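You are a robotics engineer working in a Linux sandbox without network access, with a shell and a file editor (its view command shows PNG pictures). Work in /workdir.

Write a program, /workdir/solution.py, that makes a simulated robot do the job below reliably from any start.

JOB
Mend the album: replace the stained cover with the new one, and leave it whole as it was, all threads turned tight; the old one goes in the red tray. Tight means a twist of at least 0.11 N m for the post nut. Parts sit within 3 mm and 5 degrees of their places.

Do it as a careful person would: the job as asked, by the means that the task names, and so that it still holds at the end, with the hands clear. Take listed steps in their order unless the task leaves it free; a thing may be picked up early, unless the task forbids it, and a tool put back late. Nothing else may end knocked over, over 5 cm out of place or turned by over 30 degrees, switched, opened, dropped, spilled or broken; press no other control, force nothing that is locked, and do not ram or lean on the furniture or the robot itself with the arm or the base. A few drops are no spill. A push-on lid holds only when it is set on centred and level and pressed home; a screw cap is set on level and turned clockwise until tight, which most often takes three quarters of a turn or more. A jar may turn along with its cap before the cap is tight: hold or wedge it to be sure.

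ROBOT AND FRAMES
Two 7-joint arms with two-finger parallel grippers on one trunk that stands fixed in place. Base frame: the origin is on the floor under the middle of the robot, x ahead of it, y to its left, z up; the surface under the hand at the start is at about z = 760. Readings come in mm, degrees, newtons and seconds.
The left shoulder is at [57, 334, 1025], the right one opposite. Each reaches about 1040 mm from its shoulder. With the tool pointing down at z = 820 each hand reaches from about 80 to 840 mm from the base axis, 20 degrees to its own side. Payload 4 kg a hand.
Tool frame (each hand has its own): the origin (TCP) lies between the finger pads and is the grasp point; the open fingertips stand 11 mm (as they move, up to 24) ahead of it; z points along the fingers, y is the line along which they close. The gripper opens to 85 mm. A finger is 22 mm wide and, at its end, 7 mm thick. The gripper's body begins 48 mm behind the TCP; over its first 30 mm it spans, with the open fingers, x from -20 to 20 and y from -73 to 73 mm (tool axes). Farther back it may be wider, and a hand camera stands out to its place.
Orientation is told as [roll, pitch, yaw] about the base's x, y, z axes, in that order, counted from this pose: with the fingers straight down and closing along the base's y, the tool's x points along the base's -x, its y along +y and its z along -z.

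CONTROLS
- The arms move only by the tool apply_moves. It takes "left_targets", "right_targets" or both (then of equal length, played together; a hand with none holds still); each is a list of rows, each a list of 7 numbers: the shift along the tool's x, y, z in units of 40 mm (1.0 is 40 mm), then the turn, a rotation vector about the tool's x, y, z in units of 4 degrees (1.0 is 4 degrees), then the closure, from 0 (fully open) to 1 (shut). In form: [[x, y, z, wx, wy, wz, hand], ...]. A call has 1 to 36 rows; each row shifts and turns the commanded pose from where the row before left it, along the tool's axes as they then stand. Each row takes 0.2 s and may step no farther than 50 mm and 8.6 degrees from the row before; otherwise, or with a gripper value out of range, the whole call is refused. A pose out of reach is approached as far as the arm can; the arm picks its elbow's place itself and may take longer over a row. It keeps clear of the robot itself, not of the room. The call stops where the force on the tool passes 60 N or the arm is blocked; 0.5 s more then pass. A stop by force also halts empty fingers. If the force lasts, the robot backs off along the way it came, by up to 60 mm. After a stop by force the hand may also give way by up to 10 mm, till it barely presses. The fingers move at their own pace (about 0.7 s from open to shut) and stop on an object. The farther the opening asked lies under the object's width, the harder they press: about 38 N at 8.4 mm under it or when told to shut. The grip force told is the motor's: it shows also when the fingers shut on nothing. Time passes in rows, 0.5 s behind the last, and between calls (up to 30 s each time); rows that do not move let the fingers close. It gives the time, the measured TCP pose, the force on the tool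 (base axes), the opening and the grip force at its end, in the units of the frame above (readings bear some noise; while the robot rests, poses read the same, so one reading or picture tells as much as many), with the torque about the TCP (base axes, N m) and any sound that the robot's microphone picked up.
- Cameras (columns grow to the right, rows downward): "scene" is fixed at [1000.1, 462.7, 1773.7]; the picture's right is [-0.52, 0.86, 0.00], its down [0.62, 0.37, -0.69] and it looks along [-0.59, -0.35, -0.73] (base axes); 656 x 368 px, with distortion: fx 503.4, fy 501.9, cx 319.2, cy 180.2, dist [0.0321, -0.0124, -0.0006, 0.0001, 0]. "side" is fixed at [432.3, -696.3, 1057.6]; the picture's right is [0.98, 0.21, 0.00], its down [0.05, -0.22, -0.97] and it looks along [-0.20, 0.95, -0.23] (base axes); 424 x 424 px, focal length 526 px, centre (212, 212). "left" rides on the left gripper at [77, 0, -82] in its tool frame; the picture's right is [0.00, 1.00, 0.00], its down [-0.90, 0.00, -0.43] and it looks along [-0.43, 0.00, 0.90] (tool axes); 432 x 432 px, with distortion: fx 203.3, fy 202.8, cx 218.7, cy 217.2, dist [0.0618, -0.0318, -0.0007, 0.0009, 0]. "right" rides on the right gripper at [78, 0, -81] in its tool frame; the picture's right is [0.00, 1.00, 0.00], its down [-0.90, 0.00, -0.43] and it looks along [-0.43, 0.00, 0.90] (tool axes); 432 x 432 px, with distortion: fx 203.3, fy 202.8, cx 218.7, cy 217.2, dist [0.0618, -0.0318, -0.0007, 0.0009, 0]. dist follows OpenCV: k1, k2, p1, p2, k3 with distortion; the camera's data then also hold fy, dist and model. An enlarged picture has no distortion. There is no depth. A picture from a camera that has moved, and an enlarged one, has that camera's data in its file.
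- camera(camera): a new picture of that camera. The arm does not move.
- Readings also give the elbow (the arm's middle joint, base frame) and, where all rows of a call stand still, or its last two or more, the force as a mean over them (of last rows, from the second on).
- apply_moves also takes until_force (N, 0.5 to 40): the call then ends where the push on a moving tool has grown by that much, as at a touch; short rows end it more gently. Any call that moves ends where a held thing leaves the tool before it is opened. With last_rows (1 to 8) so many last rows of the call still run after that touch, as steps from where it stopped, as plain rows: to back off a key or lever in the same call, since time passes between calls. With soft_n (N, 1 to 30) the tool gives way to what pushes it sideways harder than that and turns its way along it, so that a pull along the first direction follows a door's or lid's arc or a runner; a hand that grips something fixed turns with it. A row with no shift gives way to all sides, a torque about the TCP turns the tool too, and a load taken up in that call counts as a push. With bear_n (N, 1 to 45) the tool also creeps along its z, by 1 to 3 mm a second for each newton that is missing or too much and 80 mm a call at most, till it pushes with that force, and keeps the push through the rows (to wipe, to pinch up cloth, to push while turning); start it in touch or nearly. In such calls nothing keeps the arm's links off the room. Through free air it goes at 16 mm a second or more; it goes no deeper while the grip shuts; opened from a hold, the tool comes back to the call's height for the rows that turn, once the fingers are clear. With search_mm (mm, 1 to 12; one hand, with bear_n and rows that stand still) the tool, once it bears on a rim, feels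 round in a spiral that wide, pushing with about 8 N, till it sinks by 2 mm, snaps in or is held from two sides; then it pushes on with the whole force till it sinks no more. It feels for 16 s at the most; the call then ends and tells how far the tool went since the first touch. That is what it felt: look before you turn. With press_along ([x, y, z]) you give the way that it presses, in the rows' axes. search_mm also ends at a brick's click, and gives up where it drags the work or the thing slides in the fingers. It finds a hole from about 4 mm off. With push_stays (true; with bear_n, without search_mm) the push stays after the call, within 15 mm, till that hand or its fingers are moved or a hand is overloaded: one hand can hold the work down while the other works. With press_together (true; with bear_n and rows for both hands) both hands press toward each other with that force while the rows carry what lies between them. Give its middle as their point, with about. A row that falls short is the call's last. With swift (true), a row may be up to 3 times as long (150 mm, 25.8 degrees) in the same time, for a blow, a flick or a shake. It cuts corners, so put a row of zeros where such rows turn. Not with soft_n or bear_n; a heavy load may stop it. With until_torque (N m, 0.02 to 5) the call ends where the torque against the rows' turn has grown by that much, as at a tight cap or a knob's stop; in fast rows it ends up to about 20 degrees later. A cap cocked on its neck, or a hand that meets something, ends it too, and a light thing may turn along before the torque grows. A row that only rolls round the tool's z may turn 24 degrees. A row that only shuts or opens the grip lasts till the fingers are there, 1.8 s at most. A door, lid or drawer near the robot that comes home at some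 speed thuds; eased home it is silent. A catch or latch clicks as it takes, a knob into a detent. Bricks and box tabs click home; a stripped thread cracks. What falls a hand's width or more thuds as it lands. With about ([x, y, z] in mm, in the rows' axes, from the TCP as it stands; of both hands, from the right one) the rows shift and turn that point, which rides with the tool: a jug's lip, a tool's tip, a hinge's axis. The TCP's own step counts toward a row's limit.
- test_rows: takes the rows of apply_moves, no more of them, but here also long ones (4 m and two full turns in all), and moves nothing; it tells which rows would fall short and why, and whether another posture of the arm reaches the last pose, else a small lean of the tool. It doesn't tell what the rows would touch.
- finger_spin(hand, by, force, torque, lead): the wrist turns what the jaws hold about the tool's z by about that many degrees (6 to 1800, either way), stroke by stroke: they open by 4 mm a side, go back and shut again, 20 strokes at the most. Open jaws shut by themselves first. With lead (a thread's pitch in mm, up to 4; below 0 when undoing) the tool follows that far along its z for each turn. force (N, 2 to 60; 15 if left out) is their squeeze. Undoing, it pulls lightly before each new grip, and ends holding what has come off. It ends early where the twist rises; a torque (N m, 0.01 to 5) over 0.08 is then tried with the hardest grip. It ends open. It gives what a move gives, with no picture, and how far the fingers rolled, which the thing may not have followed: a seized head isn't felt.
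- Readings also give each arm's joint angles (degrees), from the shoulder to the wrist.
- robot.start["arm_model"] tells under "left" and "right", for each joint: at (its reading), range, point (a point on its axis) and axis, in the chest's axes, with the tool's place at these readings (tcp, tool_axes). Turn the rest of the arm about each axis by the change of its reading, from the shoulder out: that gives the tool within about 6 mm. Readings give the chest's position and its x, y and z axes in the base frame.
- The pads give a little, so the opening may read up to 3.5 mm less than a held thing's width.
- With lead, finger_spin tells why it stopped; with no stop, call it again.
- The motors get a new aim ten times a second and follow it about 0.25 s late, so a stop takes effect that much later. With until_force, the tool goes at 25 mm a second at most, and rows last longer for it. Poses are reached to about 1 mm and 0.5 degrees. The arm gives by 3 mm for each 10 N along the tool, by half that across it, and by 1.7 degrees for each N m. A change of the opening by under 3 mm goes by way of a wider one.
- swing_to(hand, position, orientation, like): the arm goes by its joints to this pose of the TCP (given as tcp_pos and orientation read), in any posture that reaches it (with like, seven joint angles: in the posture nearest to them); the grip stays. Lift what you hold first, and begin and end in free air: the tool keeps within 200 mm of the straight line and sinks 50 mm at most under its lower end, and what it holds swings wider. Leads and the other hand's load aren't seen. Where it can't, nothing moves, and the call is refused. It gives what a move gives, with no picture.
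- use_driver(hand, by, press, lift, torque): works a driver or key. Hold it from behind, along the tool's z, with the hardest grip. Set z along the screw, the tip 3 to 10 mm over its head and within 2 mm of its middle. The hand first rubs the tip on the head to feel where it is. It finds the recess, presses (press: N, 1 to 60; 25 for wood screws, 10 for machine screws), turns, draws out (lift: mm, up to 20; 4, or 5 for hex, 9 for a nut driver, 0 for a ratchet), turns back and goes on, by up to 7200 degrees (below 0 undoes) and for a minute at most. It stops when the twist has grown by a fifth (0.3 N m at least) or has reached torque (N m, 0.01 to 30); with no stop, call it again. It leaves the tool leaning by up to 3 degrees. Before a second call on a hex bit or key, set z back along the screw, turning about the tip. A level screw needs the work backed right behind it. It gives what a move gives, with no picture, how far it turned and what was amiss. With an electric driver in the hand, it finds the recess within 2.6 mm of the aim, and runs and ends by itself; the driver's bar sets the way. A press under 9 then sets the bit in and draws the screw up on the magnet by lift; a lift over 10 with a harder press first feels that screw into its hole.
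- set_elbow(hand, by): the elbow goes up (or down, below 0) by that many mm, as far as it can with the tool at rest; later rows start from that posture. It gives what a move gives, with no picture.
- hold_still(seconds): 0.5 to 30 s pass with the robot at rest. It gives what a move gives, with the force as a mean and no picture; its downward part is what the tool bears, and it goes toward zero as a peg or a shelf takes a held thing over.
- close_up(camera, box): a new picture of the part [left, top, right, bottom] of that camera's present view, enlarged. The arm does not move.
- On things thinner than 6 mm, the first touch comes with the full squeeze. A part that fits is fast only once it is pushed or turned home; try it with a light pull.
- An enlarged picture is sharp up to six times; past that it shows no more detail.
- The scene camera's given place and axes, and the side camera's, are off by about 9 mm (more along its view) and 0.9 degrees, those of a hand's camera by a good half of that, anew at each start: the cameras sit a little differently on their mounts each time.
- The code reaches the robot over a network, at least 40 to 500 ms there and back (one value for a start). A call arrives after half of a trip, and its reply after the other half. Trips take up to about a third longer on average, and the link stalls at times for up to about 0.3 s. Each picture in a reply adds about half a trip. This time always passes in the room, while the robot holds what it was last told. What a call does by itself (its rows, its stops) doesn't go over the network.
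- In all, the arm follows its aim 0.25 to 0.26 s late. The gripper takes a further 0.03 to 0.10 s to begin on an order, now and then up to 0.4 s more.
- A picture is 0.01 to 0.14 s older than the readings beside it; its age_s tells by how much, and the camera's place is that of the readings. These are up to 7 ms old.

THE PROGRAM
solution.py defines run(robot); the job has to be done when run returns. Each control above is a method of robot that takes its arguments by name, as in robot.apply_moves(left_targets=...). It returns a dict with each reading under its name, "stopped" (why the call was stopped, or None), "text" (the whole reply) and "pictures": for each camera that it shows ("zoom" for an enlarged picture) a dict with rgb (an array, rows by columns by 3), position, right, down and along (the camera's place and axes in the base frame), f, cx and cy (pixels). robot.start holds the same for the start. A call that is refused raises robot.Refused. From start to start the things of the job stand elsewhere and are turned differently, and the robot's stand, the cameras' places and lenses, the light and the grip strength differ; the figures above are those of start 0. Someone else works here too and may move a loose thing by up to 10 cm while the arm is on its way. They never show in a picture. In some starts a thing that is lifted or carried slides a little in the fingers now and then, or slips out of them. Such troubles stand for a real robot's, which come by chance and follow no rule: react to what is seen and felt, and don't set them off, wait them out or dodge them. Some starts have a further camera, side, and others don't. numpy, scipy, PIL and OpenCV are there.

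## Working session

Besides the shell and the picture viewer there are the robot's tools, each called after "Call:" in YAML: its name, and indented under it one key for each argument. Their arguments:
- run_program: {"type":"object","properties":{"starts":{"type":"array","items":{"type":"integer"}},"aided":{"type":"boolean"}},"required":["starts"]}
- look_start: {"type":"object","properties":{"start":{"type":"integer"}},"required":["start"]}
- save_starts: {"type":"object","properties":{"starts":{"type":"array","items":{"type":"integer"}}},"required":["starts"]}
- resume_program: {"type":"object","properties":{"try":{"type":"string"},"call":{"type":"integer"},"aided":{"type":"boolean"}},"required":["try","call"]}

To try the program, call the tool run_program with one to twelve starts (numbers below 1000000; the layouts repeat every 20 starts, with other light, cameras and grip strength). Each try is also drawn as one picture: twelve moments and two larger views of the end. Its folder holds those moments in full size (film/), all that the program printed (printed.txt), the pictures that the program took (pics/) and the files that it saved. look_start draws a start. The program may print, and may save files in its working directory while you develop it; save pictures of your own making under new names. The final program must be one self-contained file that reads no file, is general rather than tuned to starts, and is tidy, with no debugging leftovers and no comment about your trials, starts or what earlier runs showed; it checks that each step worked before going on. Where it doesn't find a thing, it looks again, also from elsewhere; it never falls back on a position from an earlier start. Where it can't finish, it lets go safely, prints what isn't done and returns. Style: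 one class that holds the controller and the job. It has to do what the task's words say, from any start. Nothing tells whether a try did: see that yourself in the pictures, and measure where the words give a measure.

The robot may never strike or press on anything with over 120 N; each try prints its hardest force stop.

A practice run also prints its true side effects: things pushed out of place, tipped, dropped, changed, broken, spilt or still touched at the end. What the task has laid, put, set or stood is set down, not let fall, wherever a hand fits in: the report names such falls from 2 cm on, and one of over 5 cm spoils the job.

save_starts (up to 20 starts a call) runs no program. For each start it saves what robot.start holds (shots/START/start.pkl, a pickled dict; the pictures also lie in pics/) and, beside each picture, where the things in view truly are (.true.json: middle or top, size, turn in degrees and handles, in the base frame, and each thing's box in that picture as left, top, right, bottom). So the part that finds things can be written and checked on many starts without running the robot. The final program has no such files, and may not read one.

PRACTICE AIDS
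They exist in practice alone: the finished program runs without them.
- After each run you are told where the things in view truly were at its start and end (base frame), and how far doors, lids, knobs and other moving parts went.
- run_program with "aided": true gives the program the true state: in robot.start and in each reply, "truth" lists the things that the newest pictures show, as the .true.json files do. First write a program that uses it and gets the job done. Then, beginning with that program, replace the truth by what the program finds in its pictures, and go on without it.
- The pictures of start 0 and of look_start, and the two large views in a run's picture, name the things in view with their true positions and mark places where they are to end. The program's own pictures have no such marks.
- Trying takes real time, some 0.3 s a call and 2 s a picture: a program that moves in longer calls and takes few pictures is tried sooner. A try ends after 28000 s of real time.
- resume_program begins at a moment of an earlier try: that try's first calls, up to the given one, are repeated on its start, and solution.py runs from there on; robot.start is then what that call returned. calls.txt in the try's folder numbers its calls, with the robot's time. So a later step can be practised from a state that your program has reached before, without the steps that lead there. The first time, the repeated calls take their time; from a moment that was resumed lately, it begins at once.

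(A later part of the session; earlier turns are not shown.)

```bash
cd /workdir && wc -l runs/017_start7/log.txt && sed -n 1,215p runs/017_start7/log.txt | cut -c1-190 | sed 's/  */ /g'
```

```text
396 runs/017_start7/log.txt
get_ready [] t=0.0
 hand/picture differ [0.11, 0.31, 0.1, -0.07, -0.08, -0.0]
 touch_table [] t=14.2
 free_spot ['near nut'] t=14.2
 free_spot -> [498.7 204. 760. 0. -0. 90. ]
 play t=29.2 52 {'until_force': 2.5} [499.1 202.9 784. -0.1 0.2 90. ] F[0.4, 0.3, 0.5] T0.05 op 0.0 es on the row's line, as far along as the tool got 
 play t=30.7 5 {'bear_n': 3} [499.1 202.8 784. -0.1 0.1 90. ] F[-0.53, -0.03, 2.82] T0.0 op 0.0 
 calibrate [] t=33.8
 hand/picture differ [0.12, 0.34, 0.21, -0.08, -0.01, 0.04]
 hand/picture differ [0.33, 0.22, -0.04, -0.03, 0.0, 0.03]
 hand/picture differ [0.01, 0.58, 0.31, -0.0, -0.06, -0.02]
 hand/picture differ [0.28, 0.77, 0.47, -0.05, -0.1, 0.03]
 fit v[3] stained cover q=0.96 [427.8 151.9 780.5 -0.1 -0.4 -11.4] moved [ 3.2 -5.1 -1.5 -0.1 -0.4 -1.4] err [ 1.3 -3.2 -0.9] yaw 0.6 tilt 0
 fit v[4] stained cover q=0.84 [427.1 151.8 781. 0.4 -0.3 -11.3] moved [ 2.6 -5.4 -1. 0.4 -0.3 -1.3] err [ 0.7 -3.4 -0.8] yaw 0.7 tilt 0
 fit v[5] stained cover q=0.96 [428.5 157.5 781.2 0.3 0.3 -11.3] moved [ 2.9 0.5 -0.8 0.3 0.3 -1.3] err [ 2.1 2.3 -0.5] yaw 0.7 tilt 0
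 fit v[6] stained cover q=0.87 [424. 158.2 779.8 -0.9 0.7 -11.3] moved [-1.6 0.3 -2.2 -0.9 0.7 -1.3] err [-2.3 3.1 -1.1] yaw 0.7 tilt 0
 calibrate -> True
table 760.0 mount [ 4. 0.2 -1.6 0.4 -0.3 0. ]
find_supplies [] t=47.5
 hand/picture differ [0.27, -0.14, 0.07, -0.01, 0.02, 0.02]
 examine ['tray'] t=55.8
 hand/picture differ [0.29, 0.01, 0.28, -0.0, 0.01, 0.05]
 fit v[8, 9] tray q=1.00 [425.4 -72.6 760. 0. -0. -0. ] moved [-1.6 -3.6 0. 0. -0. -0. ] err [-1.6 -2.6 0. ] yaw -0.0 tilt 0
 fit v[8, 9] tray q=1.00 [425.4 -72.6 760. 0. -0. -0. ] moved [-0. 0. 0. 0. -0. 0.] err [-1.6 -2.6 0. ] yaw -0.0 tilt 0
 examine -> True
 examine ['new cover'] t=65.3
 fit v[11, 12] new cover q=0.99 [431.8 329.5 771.5 -0.3 0.1 23.9] moved [-8.1 -2.4 9.5 -0.3 0.1 -1.1] err [ 0.2 -0.8 0.3] yaw -0.1 tilt 0
 fit v[11, 12] new cover q=0.71 [ 476.6 228.4 772.1 0.5 0.1 -156.1] moved [-14.9 2.2 10.1 0.5 0.1 -1.1] err [ 10.1 -23.2 0.2] yaw 179.9 tilt 0
 fit v[11, 12] new cover q=0.99 [431.8 329.5 771.5 -0.3 0.1 23.9] moved [-0.1 0.5 -2.5 -0.3 0.1 -1.1] err [ 0.2 -0.8 0.3] yaw -0.1 tilt 0
 fit v[11, 12] new cover q=0.71 [ 476.6 228.4 772.1 0.5 0.1 -156.1] moved [ 1.2 1.3 -1.9 0.5 0.1 -1.1] err [ 10.1 -23.2 0.2] yaw 179.9 tilt 0
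 fit v[11, 12] new cover q=0.99 [431.8 329.5 771.5 -0.3 0.1 23.9] moved [ 3.9 1.9 -14.5 -0.3 0.1 -1.1] err [ 0.2 -0.8 0.3] yaw -0.1 tilt 0
 fit v[11, 12] new cover q=0.71 [ 476.6 228.4 772.1 0.5 0.1 -156.1] moved [ 1.2 1.3 -13.9 0.5 0.1 -1.1] err [ 10.1 -23.2 0.2] yaw 179.9 tilt 0
 fit v[11, 12] new cover q=0.99 [431.8 329.5 771.5 -0.3 0.1 23.9] moved [ 9.1 6.1 -26.5 -0.3 0.1 -1.1] err [ 0.2 -0.8 0.3] yaw -0.1 tilt 0
 fit v[11, 12] new cover q=0.71 [ 476.6 228.4 772.1 0.5 0.1 -156.1] moved [ 1.2 1.3 -25.9 0.5 0.1 -1.1] err [ 10.1 -23.2 0.2] yaw 179.9 tilt 0
 fit v[11, 12] new cover q=0.98 [431.8 329.4 771.8 0. -0. 23.9] moved [-0. -0. 0.2 0. -0. 0. ] err [ 0.2 -0.9 0.3] yaw -0.1 tilt 0
 examine -> True
take_off ['near nut'] t=72.2
 free_spot ['near nut'] t=72.2
 free_spot -> [490.4 204. 760. 0. -0. 90. ]
 hand/picture differ [0.31, 0.13, 0.39, -0.09, 0.01, 0.04]
 fit v[14] stained cover q=0.86 [426.1 155.3 782. 0. -0. -11.5] moved [ 0.1 0.2 -0. 0. -0. -0. ] err [-0.4 0.1 0.5] yaw 0.5 tilt 0
 fit v[15] near nut q=0.88 [384.9 163.9 798.8 0. -0. -11.5] moved [-0.1 0.2 -0.2 0. -0. 0. ] err [-0.1 -0.1 0.3] yaw 0.5 tilt 0
 unscrew ['near nut'] t=92.8
 play t=97.2 5 {'until_force': 4} [384. 163.8 842.1 -0.1 -0.2 -19.9] F[1.1, -0.3, 0.0] T0.0 op 29.2 
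 hand/picture differ [0.29, 0.08, 0.44, -0.01, -0.0, 0.05]
 fit v[16] near nut q=0.88 [385.3 164. 798.7 0. -0. -20. ] moved [ 0.3 0.3 -0.1 0. -0. 0. ] err [0.3 0. 0.2] yaw -8.0 tilt 0
 settle 0.8 n=3 [-0.19, -0.25, 0.16, -0.0, 0.2, -0.1]
 play t=102.3 6 {'until_force': 2.5} [384.7 164.1 824.7 0. -0.1 -19.9] F[-0.5, -0.6, -0.7] T0.01 op 28.4 
 hand/picture differ [0.34, 0.46, 0.1, -0.1, -0.07, 0.06]
 fit v[17] near nut q=0.89 [385.4 164.1 798.5 0. -0. -20. ] moved [ 0.1 0.1 -0.1 0. -0. 0. ] err [0.4 0.1 0. ] yaw -8.0 tilt 0
 settle 0.6 n=1 [0.55, -0.08, -0.49, -0.0, 0.2, 0.0]
 play t=106.4 6 {'bear_n': 9} [385.8 164.4 825.3 0. -0.3 10. ] F[-1.2, 2.0, 7.7] T-0.02 op 21.3 
 fit v[18] near nut q=0.97 [384.3 164.4 799.6 0. -0. -20. ] moved [-1.2 -0.2 1. 0. -0. 0. ] err [0.3 0.4 0.1] yaw 61.0 tilt 0
 settle 0.6 n=1 [0.09, 0.27, -0.44, 0.1, 0.2, -0.3]
 play t=119.7 6 {'bear_n': 9} [384.1 164. 826. 0. -0.3 10.1] F[-0.9, 1.4, 8.2] T0.02 op 21.5 
 fit v[19] near nut q=0.89 [382.9 163.6 800.3 0. -0. -20. ] moved [-1. -1.2 0.8 0. -0. 0. ] err [-0.1 -0.4 -0.2] yaw 127.0 tilt 0
 settle 0.6 n=4 [0.31, 0.01, -0.28, 0.1, 0.0, -0.2]
 hand/picture differ [0.15, 0.08, -0.55, -0.0, -0.04, 0.14]
 fit v[20] near nut q=0.91 [382.5 163.1 801. 0. -0. -20. ] moved [-0.2 -0.6 0.7 0. -0. 0. ] err [-0.5 0.1 -0.5] yaw -161.0 tilt 0
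 settle 0.6 n=0 [-0.16, -0.43, 0.12, 0.1, 0.1, 0.0]
 hand/picture differ [0.4, 0.1, -0.16, -0.04, -0.01, 0.07]
 fit v[21] near nut q=0.97 [382.5 162.7 801.9 0. -0. -20. ] moved [ 0.1 -0.4 0.9 0. -0. 0. ] err [-0.5 -0.3 -0.6] yaw -90.0 tilt 0
 settle 0.6 n=1 [-0.01, 0.21, 0.5, -0.1, 0.1, -0.3]
 hand/picture differ [0.29, -0.17, 0.02, -0.05, 0.01, 0.05]
 fit v[22] near nut q=0.99 [382.9 162. 803.1 0. -0. -20. ] moved [ 0.6 -0.5 1.2 0. -0. 0. ] err [-0.1 0. 0.6] yaw -18.0 tilt 0
 settle 0.6 n=7 [-0.14, 0.32, 0.37, 0.1, 0.1, 0.2]
 is_threaded [] t=179.1
 play t=181.2 8 {} [383.3 161.7 832.9 0. 0.2 268.1] F[-0.18, 0.17, -3.12] T-0.01 op 20.9 
 is_threaded -> True
 fit v[23] near nut q=0.93 [383.7 162.1 803.4 0. -0. -20. ] moved [ 0.7 0.3 0.3 0. -0. 0. ] err [-0.3 0.1 -0.1] yaw 54.0 tilt 0
 settle 0.6 n=3 [0.28, -0.53, -0.19, 0.0, -0.0, -0.1]
 is_threaded [] t=196.0
 play t=198.1 8 {} [383.6 162.2 834.1 -0.1 0.1 267.6] F[-0.22, 0.32, -3.02] T-0.01 op 20.9 
 is_threaded -> True
 hand/picture differ [0.5, 0.13, -0.31, -0.02, 0.06, 0.07]
 fit v[24] near nut q=0.94 [384.5 163.3 804.5 0. -0. -20. ] moved [ 0.3 1.4 1.1 0. -0. 0. ] err [-0.5 0.3 -0. ] yaw 127.0 tilt 0
 settle 0.6 n=1 [0.2, 0.11, 0.37, -0.3, -0.3, -0.2]
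 is_threaded [] t=211.0
 play t=213.2 8 {} [384.3 163. 834.9 -0.2 0.2 267.8] F[-0.28, -0.02, -0.43] T-0.02 op 21.1 
 is_threaded -> False
 set_down [] t=214.3
 settle 1.5 n=1 [-0.02, -0.39, -0.27, 0.0, 0.0, 0.0]
 play t=224.3 17 {'until_force': 2.5} [489.9 204.3 785.4 0. -0. 90. ] F[0.5, 0.7, 0.9] T0.03 op 21.1 es on the row's line, as far along as the tool got 
 hand/picture differ [-0.01, 0.43, 0.19, -0.01, -0.09, 0.03]
 fit v[25] near nut q=0.99 [489.7 204.2 759.8 0. -0. 90. ] moved [-0.4 0.2 -0. 0. -0. 0. ] err [-0.3 -0.8 0.3] yaw 127.0 tilt 0
take_off ['far nut'] t=228.4
 free_spot ['far nut'] t=228.4
 free_spot -> [542.4 192. 760. 0. -0. 15. ]
 fit v[27] stained cover q=0.86 [425.2 155.8 781.9 0. -0. -8.2] moved [-1. 0.3 -0.1 0. -0. 3.3] err [ 0. -0.8 0.4] yaw -0.2 tilt 0
 hand/picture differ [0.14, -0.36, 0.14, -0.09, 0.02, 0.09]
 fit v[28] near nut q=0.86 [466.5 149.7 798.8 0. -0. -8.2] moved [-0.2 -0.1 -0.2 0. -0. 0. ] err [-0.5 -0.3 0.3] yaw -0.2 tilt 0
 unscrew ['far nut'] t=238.2
 play t=242.8 5 {'until_force': 4} [467.1 150.3 842.5 0. 0.1 -20.2] F[-0.6, -0.2, 0.0] T0.0 op 28.7 
 hand/picture differ [0.33, -0.11, -0.07, -0.07, 0.0, 0.04]
 fit v[29] near nut q=0.90 [468.1 149.4 796.5 0. -0. -20. ] moved [ 1.6 0.2 -2.3 0. -0. 0. ] err [ 1.1 -0.6 -2. ] yaw -12.0 tilt 0
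 settle 0.8 n=1 [0.39, 0.31, -0.78, 0.0, -0.1, 0.2]
 play t=246.2 6 {'until_force': 2.5} [467.4 148.6 822.6 0. 0.1 -20.2] F[0.4, -0.6, -0.1] T0.0 op 28.7 
 hand/picture differ [0.01, 0.09, 0.3, -0.06, 0.02, 0.01]
 fit v[30] near nut q=0.92 [466.5 150.3 799.1 0. -0. -20. ] moved [-1.8 0.3 2.6 0. -0. 0. ] err [-0.5 0.3 0.6] yaw -12.0 tilt 0
 settle 0.6 n=3 [-0.52, 0.31, 0.23, 0.0, -0.1, 0.0]
 play t=252.4 6 {'bear_n': 9} [467. 150.1 824.8 0. -0. 10.2] F[-2.4, 1.6, 10.5] T0.0 op 21.7 
 hand/picture differ [0.01, 0.34, -0.31, -0.1, 0.06, 0.07]
 fit v[31] near nut q=0.91 [466.9 149.5 799.1 0. -0. -20. ] moved [ 0.7 -0.6 -0. 0. -0. 0. ] err [-0.1 0.5 -0.4] yaw 56.0 tilt 0
 settle 0.6 n=3 [0.35, 0.04, -0.4, -0.1, 0.1, -0.3]
 play t=268.2 6 {'bear_n': 9} [466.6 149.2 825.6 0.1 -0.2 10. ] F[-2.0, 2.3, 9.6] T-0.01 op 21.4 
 hand/picture differ [0.26, -0.02, -0.19, -0.13, -0.03, -0.01]
 fit v[32] near nut q=0.91 [466.8 149.1 800.4 0. -0. -20. ] moved [-0. -0.5 1.3 0. -0. 0. ] err [-0.2 0.1 -0.1] yaw 127.0 tilt 0
 settle 0.6 n=2 [-0.05, 0.49, 0.1, 0.1, 0.0, 0.1]
 hand/picture differ [0.38, 0.0, -0.11, -0.01, 0.01, 0.02]
 fit v[33] near nut q=0.93 [465.9 149.5 801.7 0. -0. -20. ] moved [-0.9 0.1 1.3 0. -0. 0. ] err [-0.1 0.5 0.2] yaw -162.0 tilt 0
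 settle 0.6 n=1 [0.33, 0.03, 0.43, 0.2, 0.0, -0.1]
 fit v[34] near nut q=0.96 [464.8 147.8 801.6 0. -0. -20. ] moved [-0.4 -2.1 -0.1 0. -0. 0. ] err [-0.2 0.8 -0.9] yaw -90.0 tilt 0
 settle 0.6 n=4 [-0.1, 0.55, -0.2, -0.1, 0.2, -0.1]
 hand/picture differ [0.04, 0.39, -0.34, 0.0, -0.02, 0.12]
 fit v[35] near nut q=0.92 [464.6 148.4 802.7 0. -0. -20. ] moved [-0.4 0.6 1.1 0. -0. 0. ] err [-0.4 0.4 0.2] yaw -18.0 tilt 0
 settle 0.6 n=4 [0.04, -0.4, -0.25, 0.2, 0.2, 0.2]
 hand/picture differ [0.44, -0.13, 0.47, -0.07, 0.02, 0.06]
 fit v[36] near nut q=0.92 [464.2 148. 803.7 0. -0. -20. ] moved [-0.3 -0.6 1. 0. -0. 0. ] err [ 0.2 -0. 0.2] yaw 54.0 tilt 0
 settle 0.6 n=8 [-0.29, 0.36, -0.08, 0.2, 0.1, 0.0]
 is_threaded [] t=348.6
 play t=350.8 8 {} [464.8 148.4 833.8 0.3 0.1 267.8] F[0.11, -0.11, -3.43] T0.01 op 21.0 
 is_threaded -> True
 hand/picture differ [0.33, 0.04, -0.11, -0.0, 0.01, 0.1]
 fit v[37] near nut q=0.91 [464.8 148. 804.3 0. -0. -20. ] moved [ 0.5 0.2 0.6 0. -0. 0. ] err [-0.2 -0. -0.2] yaw 126.0 tilt 0
 settle 0.6 n=0 [-0.15, 0.39, -0.21, 0.1, 0.1, 0.0]
 is_threaded [] t=362.8
 play t=364.9 8 {} [464.8 147.6 835.1 0.1 0. 267.8] F[-0.09, 0.08, -0.17] T-0.01 op 20.8 
 is_threaded -> False
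 set_down [] t=366.1
 settle 1.5 n=1 [-0.41, 0.08, -0.49, 0.1, -0.2, 0.1]
 play t=378.0 17 {'until_force': 2.5} [542.6 192.7 786.1 -0.1 0.2 14.9] F[0.0, -0.5, 0.5] T-0.02 op 20.8 es on the row's line, as far along as the tool got 
 fit v[38] near nut q=0.96 [542.3 192.3 759.6 -0.1 0.2 14.9] moved [-0. -0.2 -0.3 0. 0. 0. ] err [-0.7 -0.7 0.1] yaw 126.9 tilt 0
take_off ['strip'] t=382.1
 free_spot ['strip'] t=382.1
 free_spot -> [566.4 360. 760. 0. -0. 105. ]
 fit v[40] stained cover q=0.86 [422.6 152.4 781.8 0. -0. -6.9] moved [-2. -3.7 -0.2 0. -0. 1.3] err [-0.5 -0.3 0.3] yaw 0.1 tilt 0
 fit v[41] strip q=0.76 [422.5 152.9 792.8 0. -0. -6.9] moved [-0.2 0.5 -0.2 0. -0. 0. ] err [-0.5 -0.1 -0.2] yaw 0.1 tilt 0
 pick ['strip'] t=392.0
 best_grasp ['strip'] t=392.0
 clearance 4.0 [422.5 152.9 818. 0. -0. -6.9]
 play t=397.2 7 {'until_force': 4} [421.9 153.3 834.9 0.1 -0.1 -6.9] F[-0.5, 0.5, -0.3] T0.04 op 25.6 
 hand/picture differ [0.31, 0.01, 0.02, -0.02, -0.01, 0.03]
 fit v[42] strip q=0.76 [422.6 153.1 792.8 0. -0. -6.9] moved [ 0.1 0.2 0.1 0. -0. 0. ] err [-0.4 0.1 -0.2] yaw 0.1 tilt 0
 settle 0.8 n=1 [0.14, 0.21, 0.02, -0.1, 0.1, 0.04]
 play t=400.5 6 {'until_force': 2.5} [422.4 153.3 817.2 0.1 -0.1 -6.9] F[0.9, -0.1, 0.2] T0.02 op 25.6 
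 set_down [] t=403.0
 settle 1.5 n=1 [-0.66, 0.59, 0.08, 0.1, 0.0, -0.2]
 play t=411.6 17 {'until_force': 2.5} [567.2 360.4 784.3 0. -0. 105.2] F[-1.1, 0.3, 1.1] T0.0 op 18.1 es on the row's line, as far along as the tool got 
 hand/picture differ [0.29, 0.53, 0.44, -0.03, -0.13, 0.07]
 fit v[43] strip q=1.00 [567. 360.7 760.3 0. -0. 105.4] moved [ 0.2 0.1 0.5 0. -0. 0.2] err [ 0. -0.3 0.3] yaw 0.4 tilt 0
discard ['stained cover'] t=415.8
 hand/picture differ [0.08, 0.39, 0.1, -0.08, 0.03, 0.05]
 fit v[44] tray q=0.97 [425.7 -72. 760. 0. -0. -0.1] moved [ 0.3 0.7 0. 0. -0. -0.1] err [-1.3 -2. 0. ] yaw -0.1 tilt 0
 play t=423.4 8 {} [463.1 104.2 859.9 -0.1 -0.1 -6.8] F[-0.14, 0.3, -0.19] T0.0 op 25.8 
 hand/picture differ [0.33, 0.28, 0.09, -0.09, -0.07, 0.05]
 fit v[45] stained cover q=0.99 [422.8 152.8 782. 0. -0. -6.8] moved [ 0.1 0.3 -0. 0. -0. 0.1] err [-0.3 0.1 0.5] yaw 0.2 tilt 0
 pick ['stained cover'] t=423.4
 best_grasp ['stained cover'] t=423.4
 clearance 4.0 [422.8 152.8 810.5 0. -0. -6.8]
 play t=428.7 8 {'until_force': 4} [422.8 153.4 828.3 -0.1 0.3 -6.8] F[-0.9, 0.1, 0.2] T0.04 op 32.9 
 fit v[46] stained cover q=0.88 [422.7 152.6 782.1 0. -0. -6.8] moved [-0.1 -0.2 0.1 0. -0. -0. ] err [-0.4 -0.1 0.6] yaw 0.2 tilt 0
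 settle 0.8 n=1 [0.37, 0.28, 0.15, 0.1, 0.2, -0.02]
 play t=432.2 6 {'until_force': 2.5} [422.5 153.2 810.1 -0.1 -0.2 -6.8] F[-0.3, 0.6, 0.0] T-0.02 op 32.9 
 hand/picture differ [0.37, 0.05, 0.06, -0.06, -0.02, 0.01]
 fit v[47] tray q=0.92 [425.7 -72.3 760. 0. -0. -0.1] moved [-0. -0.3 0. 0. -0. 0. ] err [-1.3 -2.3 0. ] yaw -0.1 tilt 0
 sight_load [] t=437.6
 hand/picture differ [0.27, 0.26, 0.16, -0.05, -0.02, 0.01]
 fit v[48] stained cover q=0.88 [472.3 -71.7 818. -0.1 0.3 -0.2] moved [0.3 0.6 0.3 0.1 0.5 0.1] err [0.2 0.3 0.5] yaw -0.2 tilt 0
 set_down [] t=437.6
 settle 1.5 n=1 [0.14, -0.38, -0.1, 0.15, 0.21, 0.11]
 play t=444.5 16 {'until_force': 2.5} [423.9 -38.2 793.4 -0.2 -0.5 -0.3] F[0.5, 0.3, 0.3] T0.03 op 24.8 es on the row's line, as far along as the tool got 
 fit v[49] stained cover q=0.95 [424.1 -38.1 763.4 -0.1 -0. -0.1] moved [-0.2 -0.2 -1. 0. -0. 0.1] err [ 0.1 -0.1 -0.1] yaw -0.1 tilt 0
put_on ['new cover'] t=448.8
 fit v[50] new cover q=0.91 [431.9 329.6 771.9 0. -0. 23.9] moved [ 0.1 0.1 0.2 0. -0. -0. ] err [ 0.3 -0.7 0.4] yaw -0.1 tilt 0
 pick ['new cover'] t=453.1
 best_grasp ['new cover'] t=453.1
 clearance 4.0 [431.9 329.6 800.4 0. -0. 23.9]
 play t=459.1 10 {'until_force': 4} [432.1 329.8 817.9 0.2 0.4 23.8] F[0.0, -1.3, 0.1] T-0.03 op 32.2 
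 fit v[51] new cover q=0.81 [431.4 329.5 772. 0. -0. 23.9] moved [-0.4 0.1 0.1 0. -0. -0. ] err [-0.1 -0.8 0.5] yaw -0.1 tilt 0
 settle 0.8 n=2 [-0.07, 0.24, -0.08, 0.1, 0.0, 0.1]
 play t=463.5 6 {'until_force': 2.5} [431.9 329.4 800.4 -0.1 -0. 23.8] F[0.4, -0.4, 0.9] T-0.01 op 32.2 
 hand/picture differ [0.39, -0.24, 0.12, -0.02, 0.01, 0.01]
 fit v[52] album q=0.86 [422.7 152.6 760. 0. -0. -6.6] moved [-0.1 -0.2 0. 0. -0. 0.2] err [-0.2 -0.2 0. ] yaw 0.4 tilt 0
 sight_posts [] t=469.2
 hand/picture differ [0.39, -0.11, 0.23, -0.01, 0.0, 0.02]
 fit v[53] posts q=0.82 [422.7 152.8 760. 0. -0. -6.6] moved [-0. 0.3 0. 0. -0. 0. ] 
 sight_posts -> [422.7 152.8 760. 0. -0. -6.6]
 lower_on_posts [] t=469.2
 sight_load [] t=472.1
 hand/picture differ [0.45, 0.02, -0.22, -0.07, -0.04, 0.08]
 fit v[54] new cover q=0.76 [423.1 153.5 818.4 0.1 0.3 -6.9] moved [ 0.7 0.4 -0.3 -0. 0.2 0.1] err [-0.1 -0.2 -0.2] yaw 0.1 tilt 0
 settle 0.3 n=8 [-0.01, 0.27, -0.3, -0.05, 0.18, -0.13]
 play t=484.4 17 {'until_force': 2.5} [423.3 152.4 810.5 -0.1 -0.2 -6.5] F[-0.1, 1.3, -0.1] T0.02 op 25.1 es on the row's line, as far along as the tool got 
 play t=486.0 5 {'bear_n': 3} [423.4 152.3 810.3 -0.1 -0.1 -6.5] F[0.15, -0.02, 2.19] T-0.01 op 25.1 
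 fit v[55] new cover q=0.91 [423.6 152.3 781.6 -0. 0.1 -6.4] moved [ 0.2 -0.3 -0.2 -0. -0. 0. ] err [-0.2 -0.4 0.1] yaw -0.4 tilt 0
 sight_posts [] t=490.1
 hand/picture differ [0.26, 0.22, 0.25, -0.1, -0.04, 0.06]
 fit v[56] posts q=0.81 [423.1 152.8 760. 0. -0. -6.7] moved [-0.6 0.4 0. 0. -0. -0.3] 
 sight_posts -> [423.1 152.8 760. 0. -0. -6.7]
put_on ['strip'] t=490.1
 hand/picture differ [0.19, 0.45, 0.09, -0.04, -0.07, 0.02]
 fit v[57] strip q=1.00 [567.2 360.7 760.1 0. -0. 105.3] moved [-0.1 -0.2 -0.1 0. -0. -0. ] err [ 0.2 -0.3 0.1] yaw 0.3 tilt 0
 pick ['strip'] t=495.1
 best_grasp ['strip'] t=495.1
 clearance 4.0 [567.2 360.7 785.3 0. -0. 105.3]
 play t=500.8 13 {'until_force': 4} [567. 361.7 804. 0.1 0.3 105.8] F[-0.3, -0.7, 0.6] T0.0 op 26.1 
 hand/picture differ [-0.03, 0.37, 0.12, -0.02, -0.11, 0.03]
 fit v[58] strip q=1.00 [567. 360.2 760.5 0. -0. 105.4] moved [-0.4 0.3 0.3 0. -0. 0.1] err [-0. -0.8 0.5] yaw 0.4 tilt 0
 settle 0.8 n=1 [-0.02, 0.02, 0.48, -0.3, 0.3, 0.11]
 play t=503.9 6 {'until_force': 2.5} [566.3 360.3 786.3 0.3 -0.3 105.3] F[-0.5, 0.5, -0.2] T0.03 op 26.1 
 fit v[59] new cover q=0.89 [423.6 152.4 781.9 0. -0. -6.4] moved [ 0.5 -0.4 -0.1 0. -0. 0.3] err [-0.2 -0.4 0.4] yaw -0.4 tilt 0
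 sight_posts [] t=511.2
 hand/picture differ [0.11, 0.27, -0.0, -0.0, -0.07, 0.13]
 fit v[60] posts q=0.78 [422.9 152.8 760. 0. -0. -6.7] moved [-0.7 0.4 0. 0. -0. -0.3] 
 sight_posts -> [422.9 152.8 760. 0. -0. -6.7]
```

```bash
cd /workdir && sed -n 216,400p runs/017_start7/log.txt | grep -v "hand/picture" | cut -c1-170 | sed 's/  */ /g; s/es on the row.*//; s/ 0\. -0\. / /g'
```

```text
 lower_on_posts [] t=511.2
 sight_load [] t=514.0
 fit v[61] strip q=0.77 [422. 153.4 817.9 -0.8 0.1 -6.3] moved [-0.4 -0.1 0.2 -1. -0.1 0.1] err [-1. 0.4 0.9] yaw -0.3 tilt 0
 settle 0.3 n=2 [-0.22, 0.26, -0.64, -0.17, -0.02, 0.17]
 play t=519.1 11 {'until_force': 2.5} [423.1 152.8 819.3 1.2 -0. -6.9] F[-1.5, -0.5, 1.6] T0.0 op 18.0 
 play t=520.7 5 {'bear_n': 3} [423.5 152.6 819.2 1.2 -0.1 -6.9] F[-0.63, 0.41, 2.79] T0.04 op 18.0 
 fit v[62] strip q=0.79 [423.7 153. 792.9 0.2 -0.1 -6.7] moved [ 1.2 -0.2 -0.6 0.2] err [-0.3 -0.1 -0.1] yaw 0.3 tilt 0
 sight_posts [] t=524.6
 fit v[63] posts q=0.66 [423.2 152.7 760. -6.7] moved [-0.5 -0.4 0. -0. ] 
 sight_posts -> [423.2 152.7 760. -6.7]
screw_on ['near nut'] t=524.6
 fit v[64] new cover q=0.89 [423.5 152.2 782. -6.4] moved [ 0.4 -0.4 -0. 0.3] err [-0.3 -0.5 0.5] yaw -0.4 tilt 0
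 fit v[65] near nut q=0.97 [490. 204.5 759.2 90. ] moved [ 0.3 -0.3 -0.6 0. ] err [-0. -0.5 -0.3] yaw 127.0 tilt 0
 pick ['near nut'] t=529.5
 best_grasp ['near nut'] t=529.5
 clearance 4.0 [490. 204.5 785.2 90. ]
 play t=537.4 13 {'until_force': 4} [489.8 204.1 802.7 0. -0.3 89.8] F[0.1, -0.4, 0.1] T0.03 op 28.9 
 fit v[66] near nut q=0.97 [489.8 204. 759.9 90. ] moved [-0.5 0.2 0.7 0. ] err [-0.2 -1. 0.4] yaw 127.0 tilt 0
 settle 0.8 n=1 [0.01, 0.12, 0.23, 0.0, 0.3, 0.2]
 play t=540.6 6 {'until_force': 2.5} [489.8 204.2 786.4 -0.3 0.3 89.8] F[0.0, 1.4, 0.5] T0.04 op 28.9 
 start_nut ['near nut'] t=544.5
 fit v[67] new cover q=0.86 [423.5 152.5 781.9 -6.5] moved [-0. 0.3 -0.1 -0.1] err [-0.4 -0.3 0.4] yaw -0.5 tilt 0
 sight_posts [] t=554.9
 fit v[68] posts q=0.94 [ 382. 157.5 760. -152. ] moved [-0.3 -0.1 0. 0. ] 
 sight_posts -> [ 382. 157.5 760. -152. ]
 lower_on_posts [] t=554.9
 sight_load [] t=556.6
 fit v[69] near nut q=0.85 [ 382.8 157.2 819.1 0. 0.2 -151.8] moved [-0.1 0.5 1.1 -0. 0. 0. ] err [0.8 0.1 0.6] yaw 126.2 tilt 0
 settle 0.3 n=3 [-0.02, -0.27, 0.13, -0.16, 0.33, -0.14]
 play t=561.7 5 {'until_force': 2.5} [381.4 157.7 831.2 -0.2 -0.1 208.2] F[0.4, -0.3, 0.0] T0.01 op 20.7 
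 play t=564.3 10 {'bear_n': 4} [381.5 156.6 831. -0.1 0.1 267.8] F[-0.8, 1.0, 6.1] T-0.19 op 21.3 
 play t=572.4 36 {'bear_n': 7, 'until_torque': 0.2} [381.6 157.7 830.2 -0.2 0.3 -19.5] F[-1.1, 0.2, 5.9] T0.0 op 20.8 
 is_threaded [] t=572.4
 play t=574.6 8 {} [383. 157.4 831.6 -0.2 0.5 -19.5] F[-0.07, 0.14, -2.89] T0.0 op 20.8 
 is_threaded -> True
 start_nut -> True
 tighten ['near nut'] t=581.6
 fit v[70] near nut q=0.95 [383.2 157.3 804.1 -0. 0.3 -92.3] moved [ 0.1 1.6 -1.1 0. 0. 0. ] err [ 0.2 0.2 -0.4] yaw 53.7 tilt 0
 settle 0.6 n=1 [0.21, -0.54, 0.17, 0.1, 0.1, 0.3]
 play t=592.0 12 {'bear_n': 9, 'until_torque': 0.22} [382.1 157.9 828.8 -0.2 -0. -20. ] F[-3.2, -0.2, 9.3] T-0.02 op 20.5 
 fit v[71] near nut q=0.95 [383.4 157.4 803.1 -0. 0.3 -92.3] moved [-0.1 0.2 -0.9 0. 0. 0. ] err [ 0.4 0.3 -0.4] yaw -18.3 tilt 0
 settle 0.6 n=1 [0.12, 0.25, 0.34, -0.1, -0.1, 0.3]
 play t=608.4 12 {'bear_n': 9, 'until_torque': 0.22} [383.8 157.2 827.7 -0. 0.2 -19.9] F[-1.5, 0.8, 6.6] T0.02 op 20.9 
 fit v[72] near nut q=0.95 [383.5 157.2 802.4 -0. 0.3 -92.3] moved [ 0.1 0.1 -0.7 0. 0. 0. ] err [-0.5 0.2 -0.1] yaw -90.3 tilt 0
 settle 0.6 n=1 [0.34, 0.22, 0.51, 0.3, 0.1, 0.3]
 play t=625.1 12 {'bear_n': 9, 'until_torque': 0.22} [383.8 157. 827. 0.1 -0.1 -19.9] F[-0.7, 0.2, 8.3] T0.06 op 20.9 
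 fit v[73] near nut q=0.96 [383.6 157.2 801.5 -0. 0.3 -92.3] moved [ 0.1 0.1 -0.9 0. 0. 0. ] err [ 0.6 0.1 -0. ] yaw -163.3 tilt 0
 settle 0.6 n=2 [-0.3, 0.06, -0.24, 0.2, 0.0, 0.0]
 play t=642.9 13 {'bear_n': 9, 'until_torque': 0.22} [384.2 156.9 826.3 -0.1 0.2 -20. ] F[-1.4, 1.5, 9.1] T0.01 op 20.5 
 fit v[74] near nut q=0.97 [384.1 157.3 801. -0. 0.3 -92.3] moved [-0.2 0.5 -0.5 0. 0. 0. ] err [0.1 0.3 0.5] yaw 124.7 tilt 0
 settle 0.6 n=1 [0.28, 0.3, 0.48, 0.3, 0.0, 0.3]
 play t=659.4 12 {'bear_n': 9, 'until_torque': 0.22} [383.5 157.6 825.3 0.1 0.2 -19.4] F[-2.6, 1.4, 9.3] T0.01 op 20.9 
 fit v[75] near nut q=0.92 [383.8 157.5 800.2 -0. 0.3 -92.3] moved [-0.2 -0.3 -0.8 0. 0. 0. ] err [-0.2 -0.5 -0.3] yaw 52.7 tilt 0
 settle 0.6 n=3 [0.33, -0.51, -0.49, 0.0, 0.1, 0.1]
 play t=677.9 36 {'bear_n': 9, 'until_torque': 0.22} [383.5 157.3 825.7 0. 0.1 -19.8] F[-1.1, 0.0, 7.1] T0.03 op 20.9 
 fit v[76] near nut q=0.97 [383.9 157.6 799.3 -0. 0.3 -92.3] moved [-0.1 0.1 -0.9 0. 0. 0. ] err [-0.1 -0.5 -0.2] yaw -19.3 tilt 0
 settle 0.6 n=2 [-0.6, 0.18, -0.6, 0.2, -0.1, 0.1]
 play t=693.2 36 {'bear_n': 9, 'until_torque': 0.22} [384.5 157.5 825.1 0.1 -0.1 100.8] F[0.7, 0.1, 0.0] T-0.05 op 20.8 asked; the commanded pose is now the meas
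 play t=694.1 2 {'bear_n': 9} [384.6 157.5 824.9 0.1 0. 97.2] F[-2.1, 0.4, 10.1] T0.28 op 21.2 
 play t=695.1 2 {'bear_n': 9} [384.6 157.5 824.8 0.1 0.1 93.3] F[-2.3, 0.9, 7.2] T0.25 op 21.2 
 fit v[77] near nut q=0.86 [384.2 157.8 796.7 -0. 0.3 -92.3] moved [-0.2 0.3 -2.6 0. 0. 0. ] err [ 0.2 0.7 -1.8] yaw 153.7 tilt 0
screw_on ['far nut'] t=699.8
 fit v[78] new cover q=0.13 [425.7 163.8 780.2 0. 0. 0.3] moved [ 0.8 11.5 -1.8 0. 0. 6.9] err [-19.1 -40.2 -1.3] yaw -48.7 tilt 0
## The new cover is not where it was; looking for it.
 examine ['new cover'] t=703.9
 fit v[79, 80] new cover q=0.84 [412.8 188.9 781.4 -0.2 0.2 49. ] moved [ 4.6 -1. 19.4 -0.2 0.2 -1. ] err [ 0.2 -0.3 0.1] yaw -0.0 tilt 0
 fit v[79, 80] new cover q=0.70 [ 496.3 116.4 781.4 -0. -0.1 -130.9] moved [-4.3 -3.3 19.4 -0. -0.1 -0.9] err [ 18.8 -16.4 -0.1] yaw -179.9 tilt 0
 fit v[79, 80] new cover q=0.84 [412.8 188.9 781.4 -0.2 0.2 49. ] moved [ 6.9 1. 7.4 -0.2 0.2 -1. ] err [ 0.2 -0.3 0.1] yaw -0.0 tilt 0
 fit v[79, 80] new cover q=0.71 [ 496.3 116.4 781.4 -0. -0.1 -130.9] moved [-12.7 -2.6 7.4 -0. -0.1 -0.9] err [ 18.8 -16.4 -0.1] yaw -179.9 tilt 0
 fit v[79, 80] new cover q=0.84 [412.8 188.9 781.4 -0.2 0.2 49. ] moved [ 2.6 1.3 -4.6 -0.2 0.2 -1. ] err [ 0.2 -0.3 0.1] yaw -0.0 tilt 0
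 fit v[79, 80] new cover q=0.71 [ 496.3 116.4 781.4 -0. -0.1 -130.9] moved [-3.9 0.9 -4.6 -0. -0.1 -0.9] err [ 18.8 -16.4 -0.1] yaw -179.9 tilt 0
 fit v[79, 80] new cover q=0.84 [412.8 188.9 781.4 -0.2 0.2 49. ] moved [ 8.9 -0.6 -16.6 -0.2 0.2 4. ] err [ 0.2 -0.3 0.1] yaw -0.0 tilt 0
 fit v[79, 80] new cover q=0.70 [ 496.3 116.4 781.4 -0. -0.1 -130.9] moved [-10. 3.6 -16.6 -0. -0.1 -0.9] err [ 18.8 -16.4 -0.1] yaw -179.9 tilt 0
 fit v[79, 80] new cover q=0.84 [412.8 188.8 781.5 49. ] moved [-0. -0. 0. 0.] err [ 0.2 -0.4 -0. ] yaw 0.0 tilt 0
 examine -> True
 fit v[81] near nut q=0.99 [542.3 192.2 759.2 -0.1 0.2 14.9] moved [ 0.1 -0.1 -0.4 0. 0. 0. ] err [-0.6 -0.8 -0.3] yaw 126.9 tilt 0
 pick ['far nut'] t=726.3
 best_grasp ['far nut'] t=726.3
 clearance 4.0 [542.4 192.3 785.2 -0. 0.2 29.9]
 play t=733.2 13 {'until_force': 4} [541.9 192.3 803. 29.8] F[0.6, -0.8, 0.1] T0.01 op 28.8 
 fit v[82] near nut q=0.72 [542.3 192.6 760. -0. 0.2 29.9] moved [ 0.1 0.3 0.8 -0. -0. 0. ] err [-0.7 -0.4 0.5] yaw 141.9 tilt 0
 settle 0.8 n=3 [0.29, 0.24, -0.11, -0.04, 0.22, 0.1]
 play t=738.4 6 {'until_force': 2.5} [541.4 192.5 785.8 29.8] F[-0.1, 0.0, -0.2] T-0.01 op 28.8 
 start_nut ['far nut'] t=742.0
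 fit v[83] new cover q=0.79 [412.5 189.1 782.4 49.1] moved [ 0.1 0.4 0.4 0.1] err [ 0.9] yaw 0.1 tilt 0
 sight_posts [] t=749.4
 fit v[84] posts q=0.84 [ 439.7 220.3 760. -152. ] moved [ 0.5 0.3 0. 0. ] 
 sight_posts -> [ 439.7 220.3 760. -152. ]
 lower_on_posts [] t=749.4
 sight_load [] t=751.1
 fit v[85] near nut q=0.92 [ 439.7 220. 818.9 0. 0.1 -152.2] moved [0.6 0.3 0.5 0. 0. 0. ] err [-0.3 0. 0.4] yaw 141.8 tilt 1
 settle 0.3 n=9 [-0.04, -0.24, -0.03, -0.13, -0.19, 0.24]
 play t=761.9 5 {'until_force': 2.5} [441.1 220.9 830.5 -0.1 0.1 207.8] F[-1.1, -0.5, 0.6] T-0.01 op 21.8 
 play t=764.6 11 {'bear_n': 4} [440.5 221.3 829.9 -0.1 -0.2 267.9] F[-0.7, 1.4, 2.7] T-0.13 op 20.8 
 play t=772.8 36 {'bear_n': 7, 'until_torque': 0.2} [440.2 221. 828.6 0. -0.2 -19.9] F[0.1, 1.5, 6.7] T0.03 op 20.8 
 is_threaded [] t=772.8
 play t=774.9 8 {} [439.4 220.3 830.4 0.1 -0. -20.1] F[-0.03, 0.18, -3.16] T-0.02 op 20.8 
 is_threaded -> True
 start_nut -> True
 tighten ['far nut'] t=781.5
 fit v[86] near nut q=0.95 [440.8 219.9 803.9 0. -0.1 -92.1] moved [ 0.7 0.4 -0.4 0. 0. 0. ] err [-0.2 -0.1 -0.6] yaw 89.9 tilt 0
 settle 0.6 n=3 [0.21, -0.5, -0.74, -0.1, 0.2, -0.2]
 play t=794.0 13 {'bear_n': 9, 'until_torque': 0.22} [440.7 219.9 829.3 0.1 -0. -20. ] F[-2.4, 1.2, 9.1] T-0.01 op 20.8 
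 fit v[87] near nut q=0.98 [441. 219.8 803. 0. -0.1 -92.1] moved [ 0.1 0.2 -0.8 0. 0. 0. ] err [-0. -0.1 -0.5] yaw 18.9 tilt 0
 settle 0.6 n=1 [0.08, -0.46, -0.47, -0.2, -0.0, 0.3]
 play t=810.7 13 {'bear_n': 9, 'until_torque': 0.22} [440.8 220. 828.6 -0.1 -0.1 -20. ] F[-1.5, 1.3, 8.7] T-0.01 op 20.7 
 fit v[88] near nut q=0.96 [441.2 219.7 802.4 0. -0.1 -92.1] moved [ 0.1 0.3 -0.6 0. 0. 0. ] err [ 0.2 -0.3 -0.1] yaw -53.1 tilt 0
 settle 0.6 n=1 [-0.06, 0.52, -0.08, 0.2, 0.0, 0.1]
 play t=827.4 12 {'bear_n': 9, 'until_torque': 0.22} [441.8 219.4 827.1 -0.1 -0. -20.3] F[-0.5, 0.8, 7.1] T-0.01 op 20.8 
 fit v[89] near nut q=0.97 [441.6 219.8 801.4 0. -0.1 -92.1] moved [-0.1 0.4 -1. 0. 0. 0. ] err [ 0.6 -0.1 -0.1] yaw -126.1 tilt 0
 settle 0.6 n=5 [0.14, 0.44, 0.04, 0.1, 0.0, -0.0]
 play t=848.2 13 {'bear_n': 9, 'until_torque': 0.22} [441.7 219.4 826.5 0.1 -0.2 -19.9] F[-0.8, 1.1, 8.1] T0.0 op 21.0 
 fit v[90] near nut q=0.97 [441.5 220. 801.1 0. -0.1 -92.1] moved [-0.2 -0.2 -0.3 0. 0. 0. ] err [0.5 0. 0.6] yaw 161.9 tilt 0
 settle 0.6 n=8 [-0.52, -0.3, -0.1, 0.1, -0.1, -0.2]
 play t=871.5 13 {'bear_n': 9, 'until_torque': 0.22} [441.5 219.8 826.4 0. 0.2 -20.1] F[-1.9, 0.4, 8.6] T0.01 op 20.7 
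 fit v[91] near nut q=0.96 [441.9 219.8 799.8 0. -0.1 -92.1] moved [ 0.1 0.4 -1.3 0. 0. 0. ] err [-0.1 -0.1 -0.7] yaw 89.9 tilt 0
 settle 0.6 n=3 [0.21, 0.04, 0.73, -0.1, 0.2, -0.2]
 play t=890.1 36 {'bear_n': 9, 'until_torque': 0.22} [442.1 219.8 824.3 0.2 -0.3 -20.1] F[-2.2, 1.6, 9.6] T0.01 op 20.7 
 fit v[92] near nut q=0.97 [441.3 219.6 799.5 0. -0.1 -92.1] moved [ 0.3 -0.6 -0.3 0. 0. 0. ] err [ 0.3 -0.4 -0. ] yaw 17.9 tilt 0
 settle 0.6 n=2 [-0.35, 0.3, -0.31, 0.1, 0.1, 0.3]
 play t=904.8 36 {'bear_n': 9, 'until_torque': 0.22} [441.6 219.6 825.1 0. 0.1 99.7] F[-0.4, -0.6, -0.1] T-0.06 op 20.7 asked; the commanded pose is now the m
 play t=905.8 2 {'bear_n': 9} [441.9 219.6 824.8 0. 0.3 96.4] F[-2.8, 1.0, 10.1] T0.23 op 21.2 
 play t=906.7 2 {'bear_n': 9} [442. 219.5 824.8 -0.1 0.2 92.6] F[-0.6, 1.6, 7.7] T0.3 op 21.2 
 fit v[93] near nut q=0.93 [441.7 219.2 798.5 0. -0.1 -92.1] moved [ 0.4 0.4 -1. 0. 0. 0. ] err [-0.3 0.2 -0. ] yaw -170.1 tilt 0
discard ['stained cover'] t=911.1
 fit v[94] tray q=0.95 [425.8 -72. 760. -0.1] moved [ 0.1 0.3 0. -0. ] err [-1.2 -2. 0. ] yaw -0.1 tilt 0
 fit v[95] stained cover q=0.95 [424.2 -37.9 763.5 -0.1 -0. -0.1] moved [ 0. 0.2 0.1 0. ] err [0.1 0.1 0. ] yaw -0.1 tilt 0
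check_album [] t=916.6
 fit v[96] new cover q=0.11 [420.9 196. 781.8 55.1] moved [10.7 -1.9 -0.2 6. ] err [-25.8 -3.6 0.3] yaw -30.9 tilt 0
## The new cover is not where it was; looking for it.
 examine ['new cover'] t=920.4
 fit v[97, 98] new cover q=0.77 [439.7 178. 781.7 -0.3 0.1 86.3] moved [ 3. 3.7 19.7 -0.3 0.1 1.3] err [0.6 0.3 0.4] yaw 0.3 tilt 0
 fit v[97, 98] new cover q=0.18 [459.7 119.7 760.1 4.9 -2. 139.3] moved [ 2.4 -24.1 -1.9 4.9 -2. -0.7] err [ 6. -22.5 -25.1] yaw 53.3 tilt 0
 fit v[97, 98] new cover q=0.77 [439.7 178. 781.7 -0.3 0.1 86.3] moved [ 3.2 0.7 7.7 -0.3 0.1 1.3] err [0.6 0.3 0.4] yaw 0.3 tilt 0
 fit v[97, 98] new cover q=0.15 [455.1 122.5 774.5 5.6 -7.6 138.6] moved [ 7.6 -20.4 0.5 5.6 -7.6 3.6] err [ 1.8 -20.1 -11.2] yaw 52.6 tilt 0
 fit v[97, 98] new cover q=0.78 [439.7 178. 781.8 -0.2 0.1 86.3] moved [ 0.3 0.4 -4.2 -0.2 0.1 1.3] err [0.6 0.3 0.4] yaw 0.3 tilt 0
 fit v[97, 98] new cover q=0.17 [452.1 103.9 793.6 2.1 -4.4 137.6] moved [-7.6 -9.4 7.6 2.1 -4.4 2.6] err [ -0.6 -39.4 10.5] yaw 51.6 tilt 0
 fit v[97, 98] new cover q=0.77 [439.7 178. 781.8 -0.3 0.1 86.3] moved [ 3.5 -2.3 -16.2 -0.3 0.1 1.3] err [0.6 0.3 0.4] yaw 0.3 tilt 0
 fit v[97, 98] new cover q=0.13 [453.3 113.6 798.5 2.7 1.1 137.3] moved [ -0.8 -14.9 0.5 2.7 1.1 -2.7] err [ 0.5 -29.6 14.9] yaw 51.3 tilt 0
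 fit v[97, 98] new cover q=0.77 [439.7 177.9 781.9 86.4] moved [-0.1 -0.1 0.2 0.1] err [0.7 0.2 0.4] yaw 0.4 tilt 0
 examine -> True
 fit v[99] near nut q=0.79 [437.1 136.1 793.1 -0. 0.3 0.7] moved [ 0.6 -2.3 -3.7 -0. 0. 0. ] err [ 1.1 0.1 -5.4] yaw -151.3 tilt 0
## Trouble: the near nut is not on its post.
let_go [] t=942.8
check_album [] t=944.4
 fit v[100] new cover q=0.85 [439.4 177.8 781.8 86.4] moved [-0.2 0.4 -0.2 0. ] err [0.3 0.1 0.3] yaw 0.4 tilt 0
 fit v[101] near nut q=0.90 [436.2 135.3 798.7 -0. 0.3 0.7] moved [-0.9 -0.7 5.6 -0. 0. 0. ] err [ 0.2 -0.7 0.2] yaw -151.3 tilt 0
 fit v[102] near nut q=0.89 [441.8 219. 798.6 0. -0.1 -54.8] moved [-1.2 -2.3 0.1 0. ] err [-0.2 0. 0.1] yaw -132.8 tilt 0
let_go [] t=950.8
## The album is mended.
## robot time 955.5 real 1887 views 102 calls 412
```

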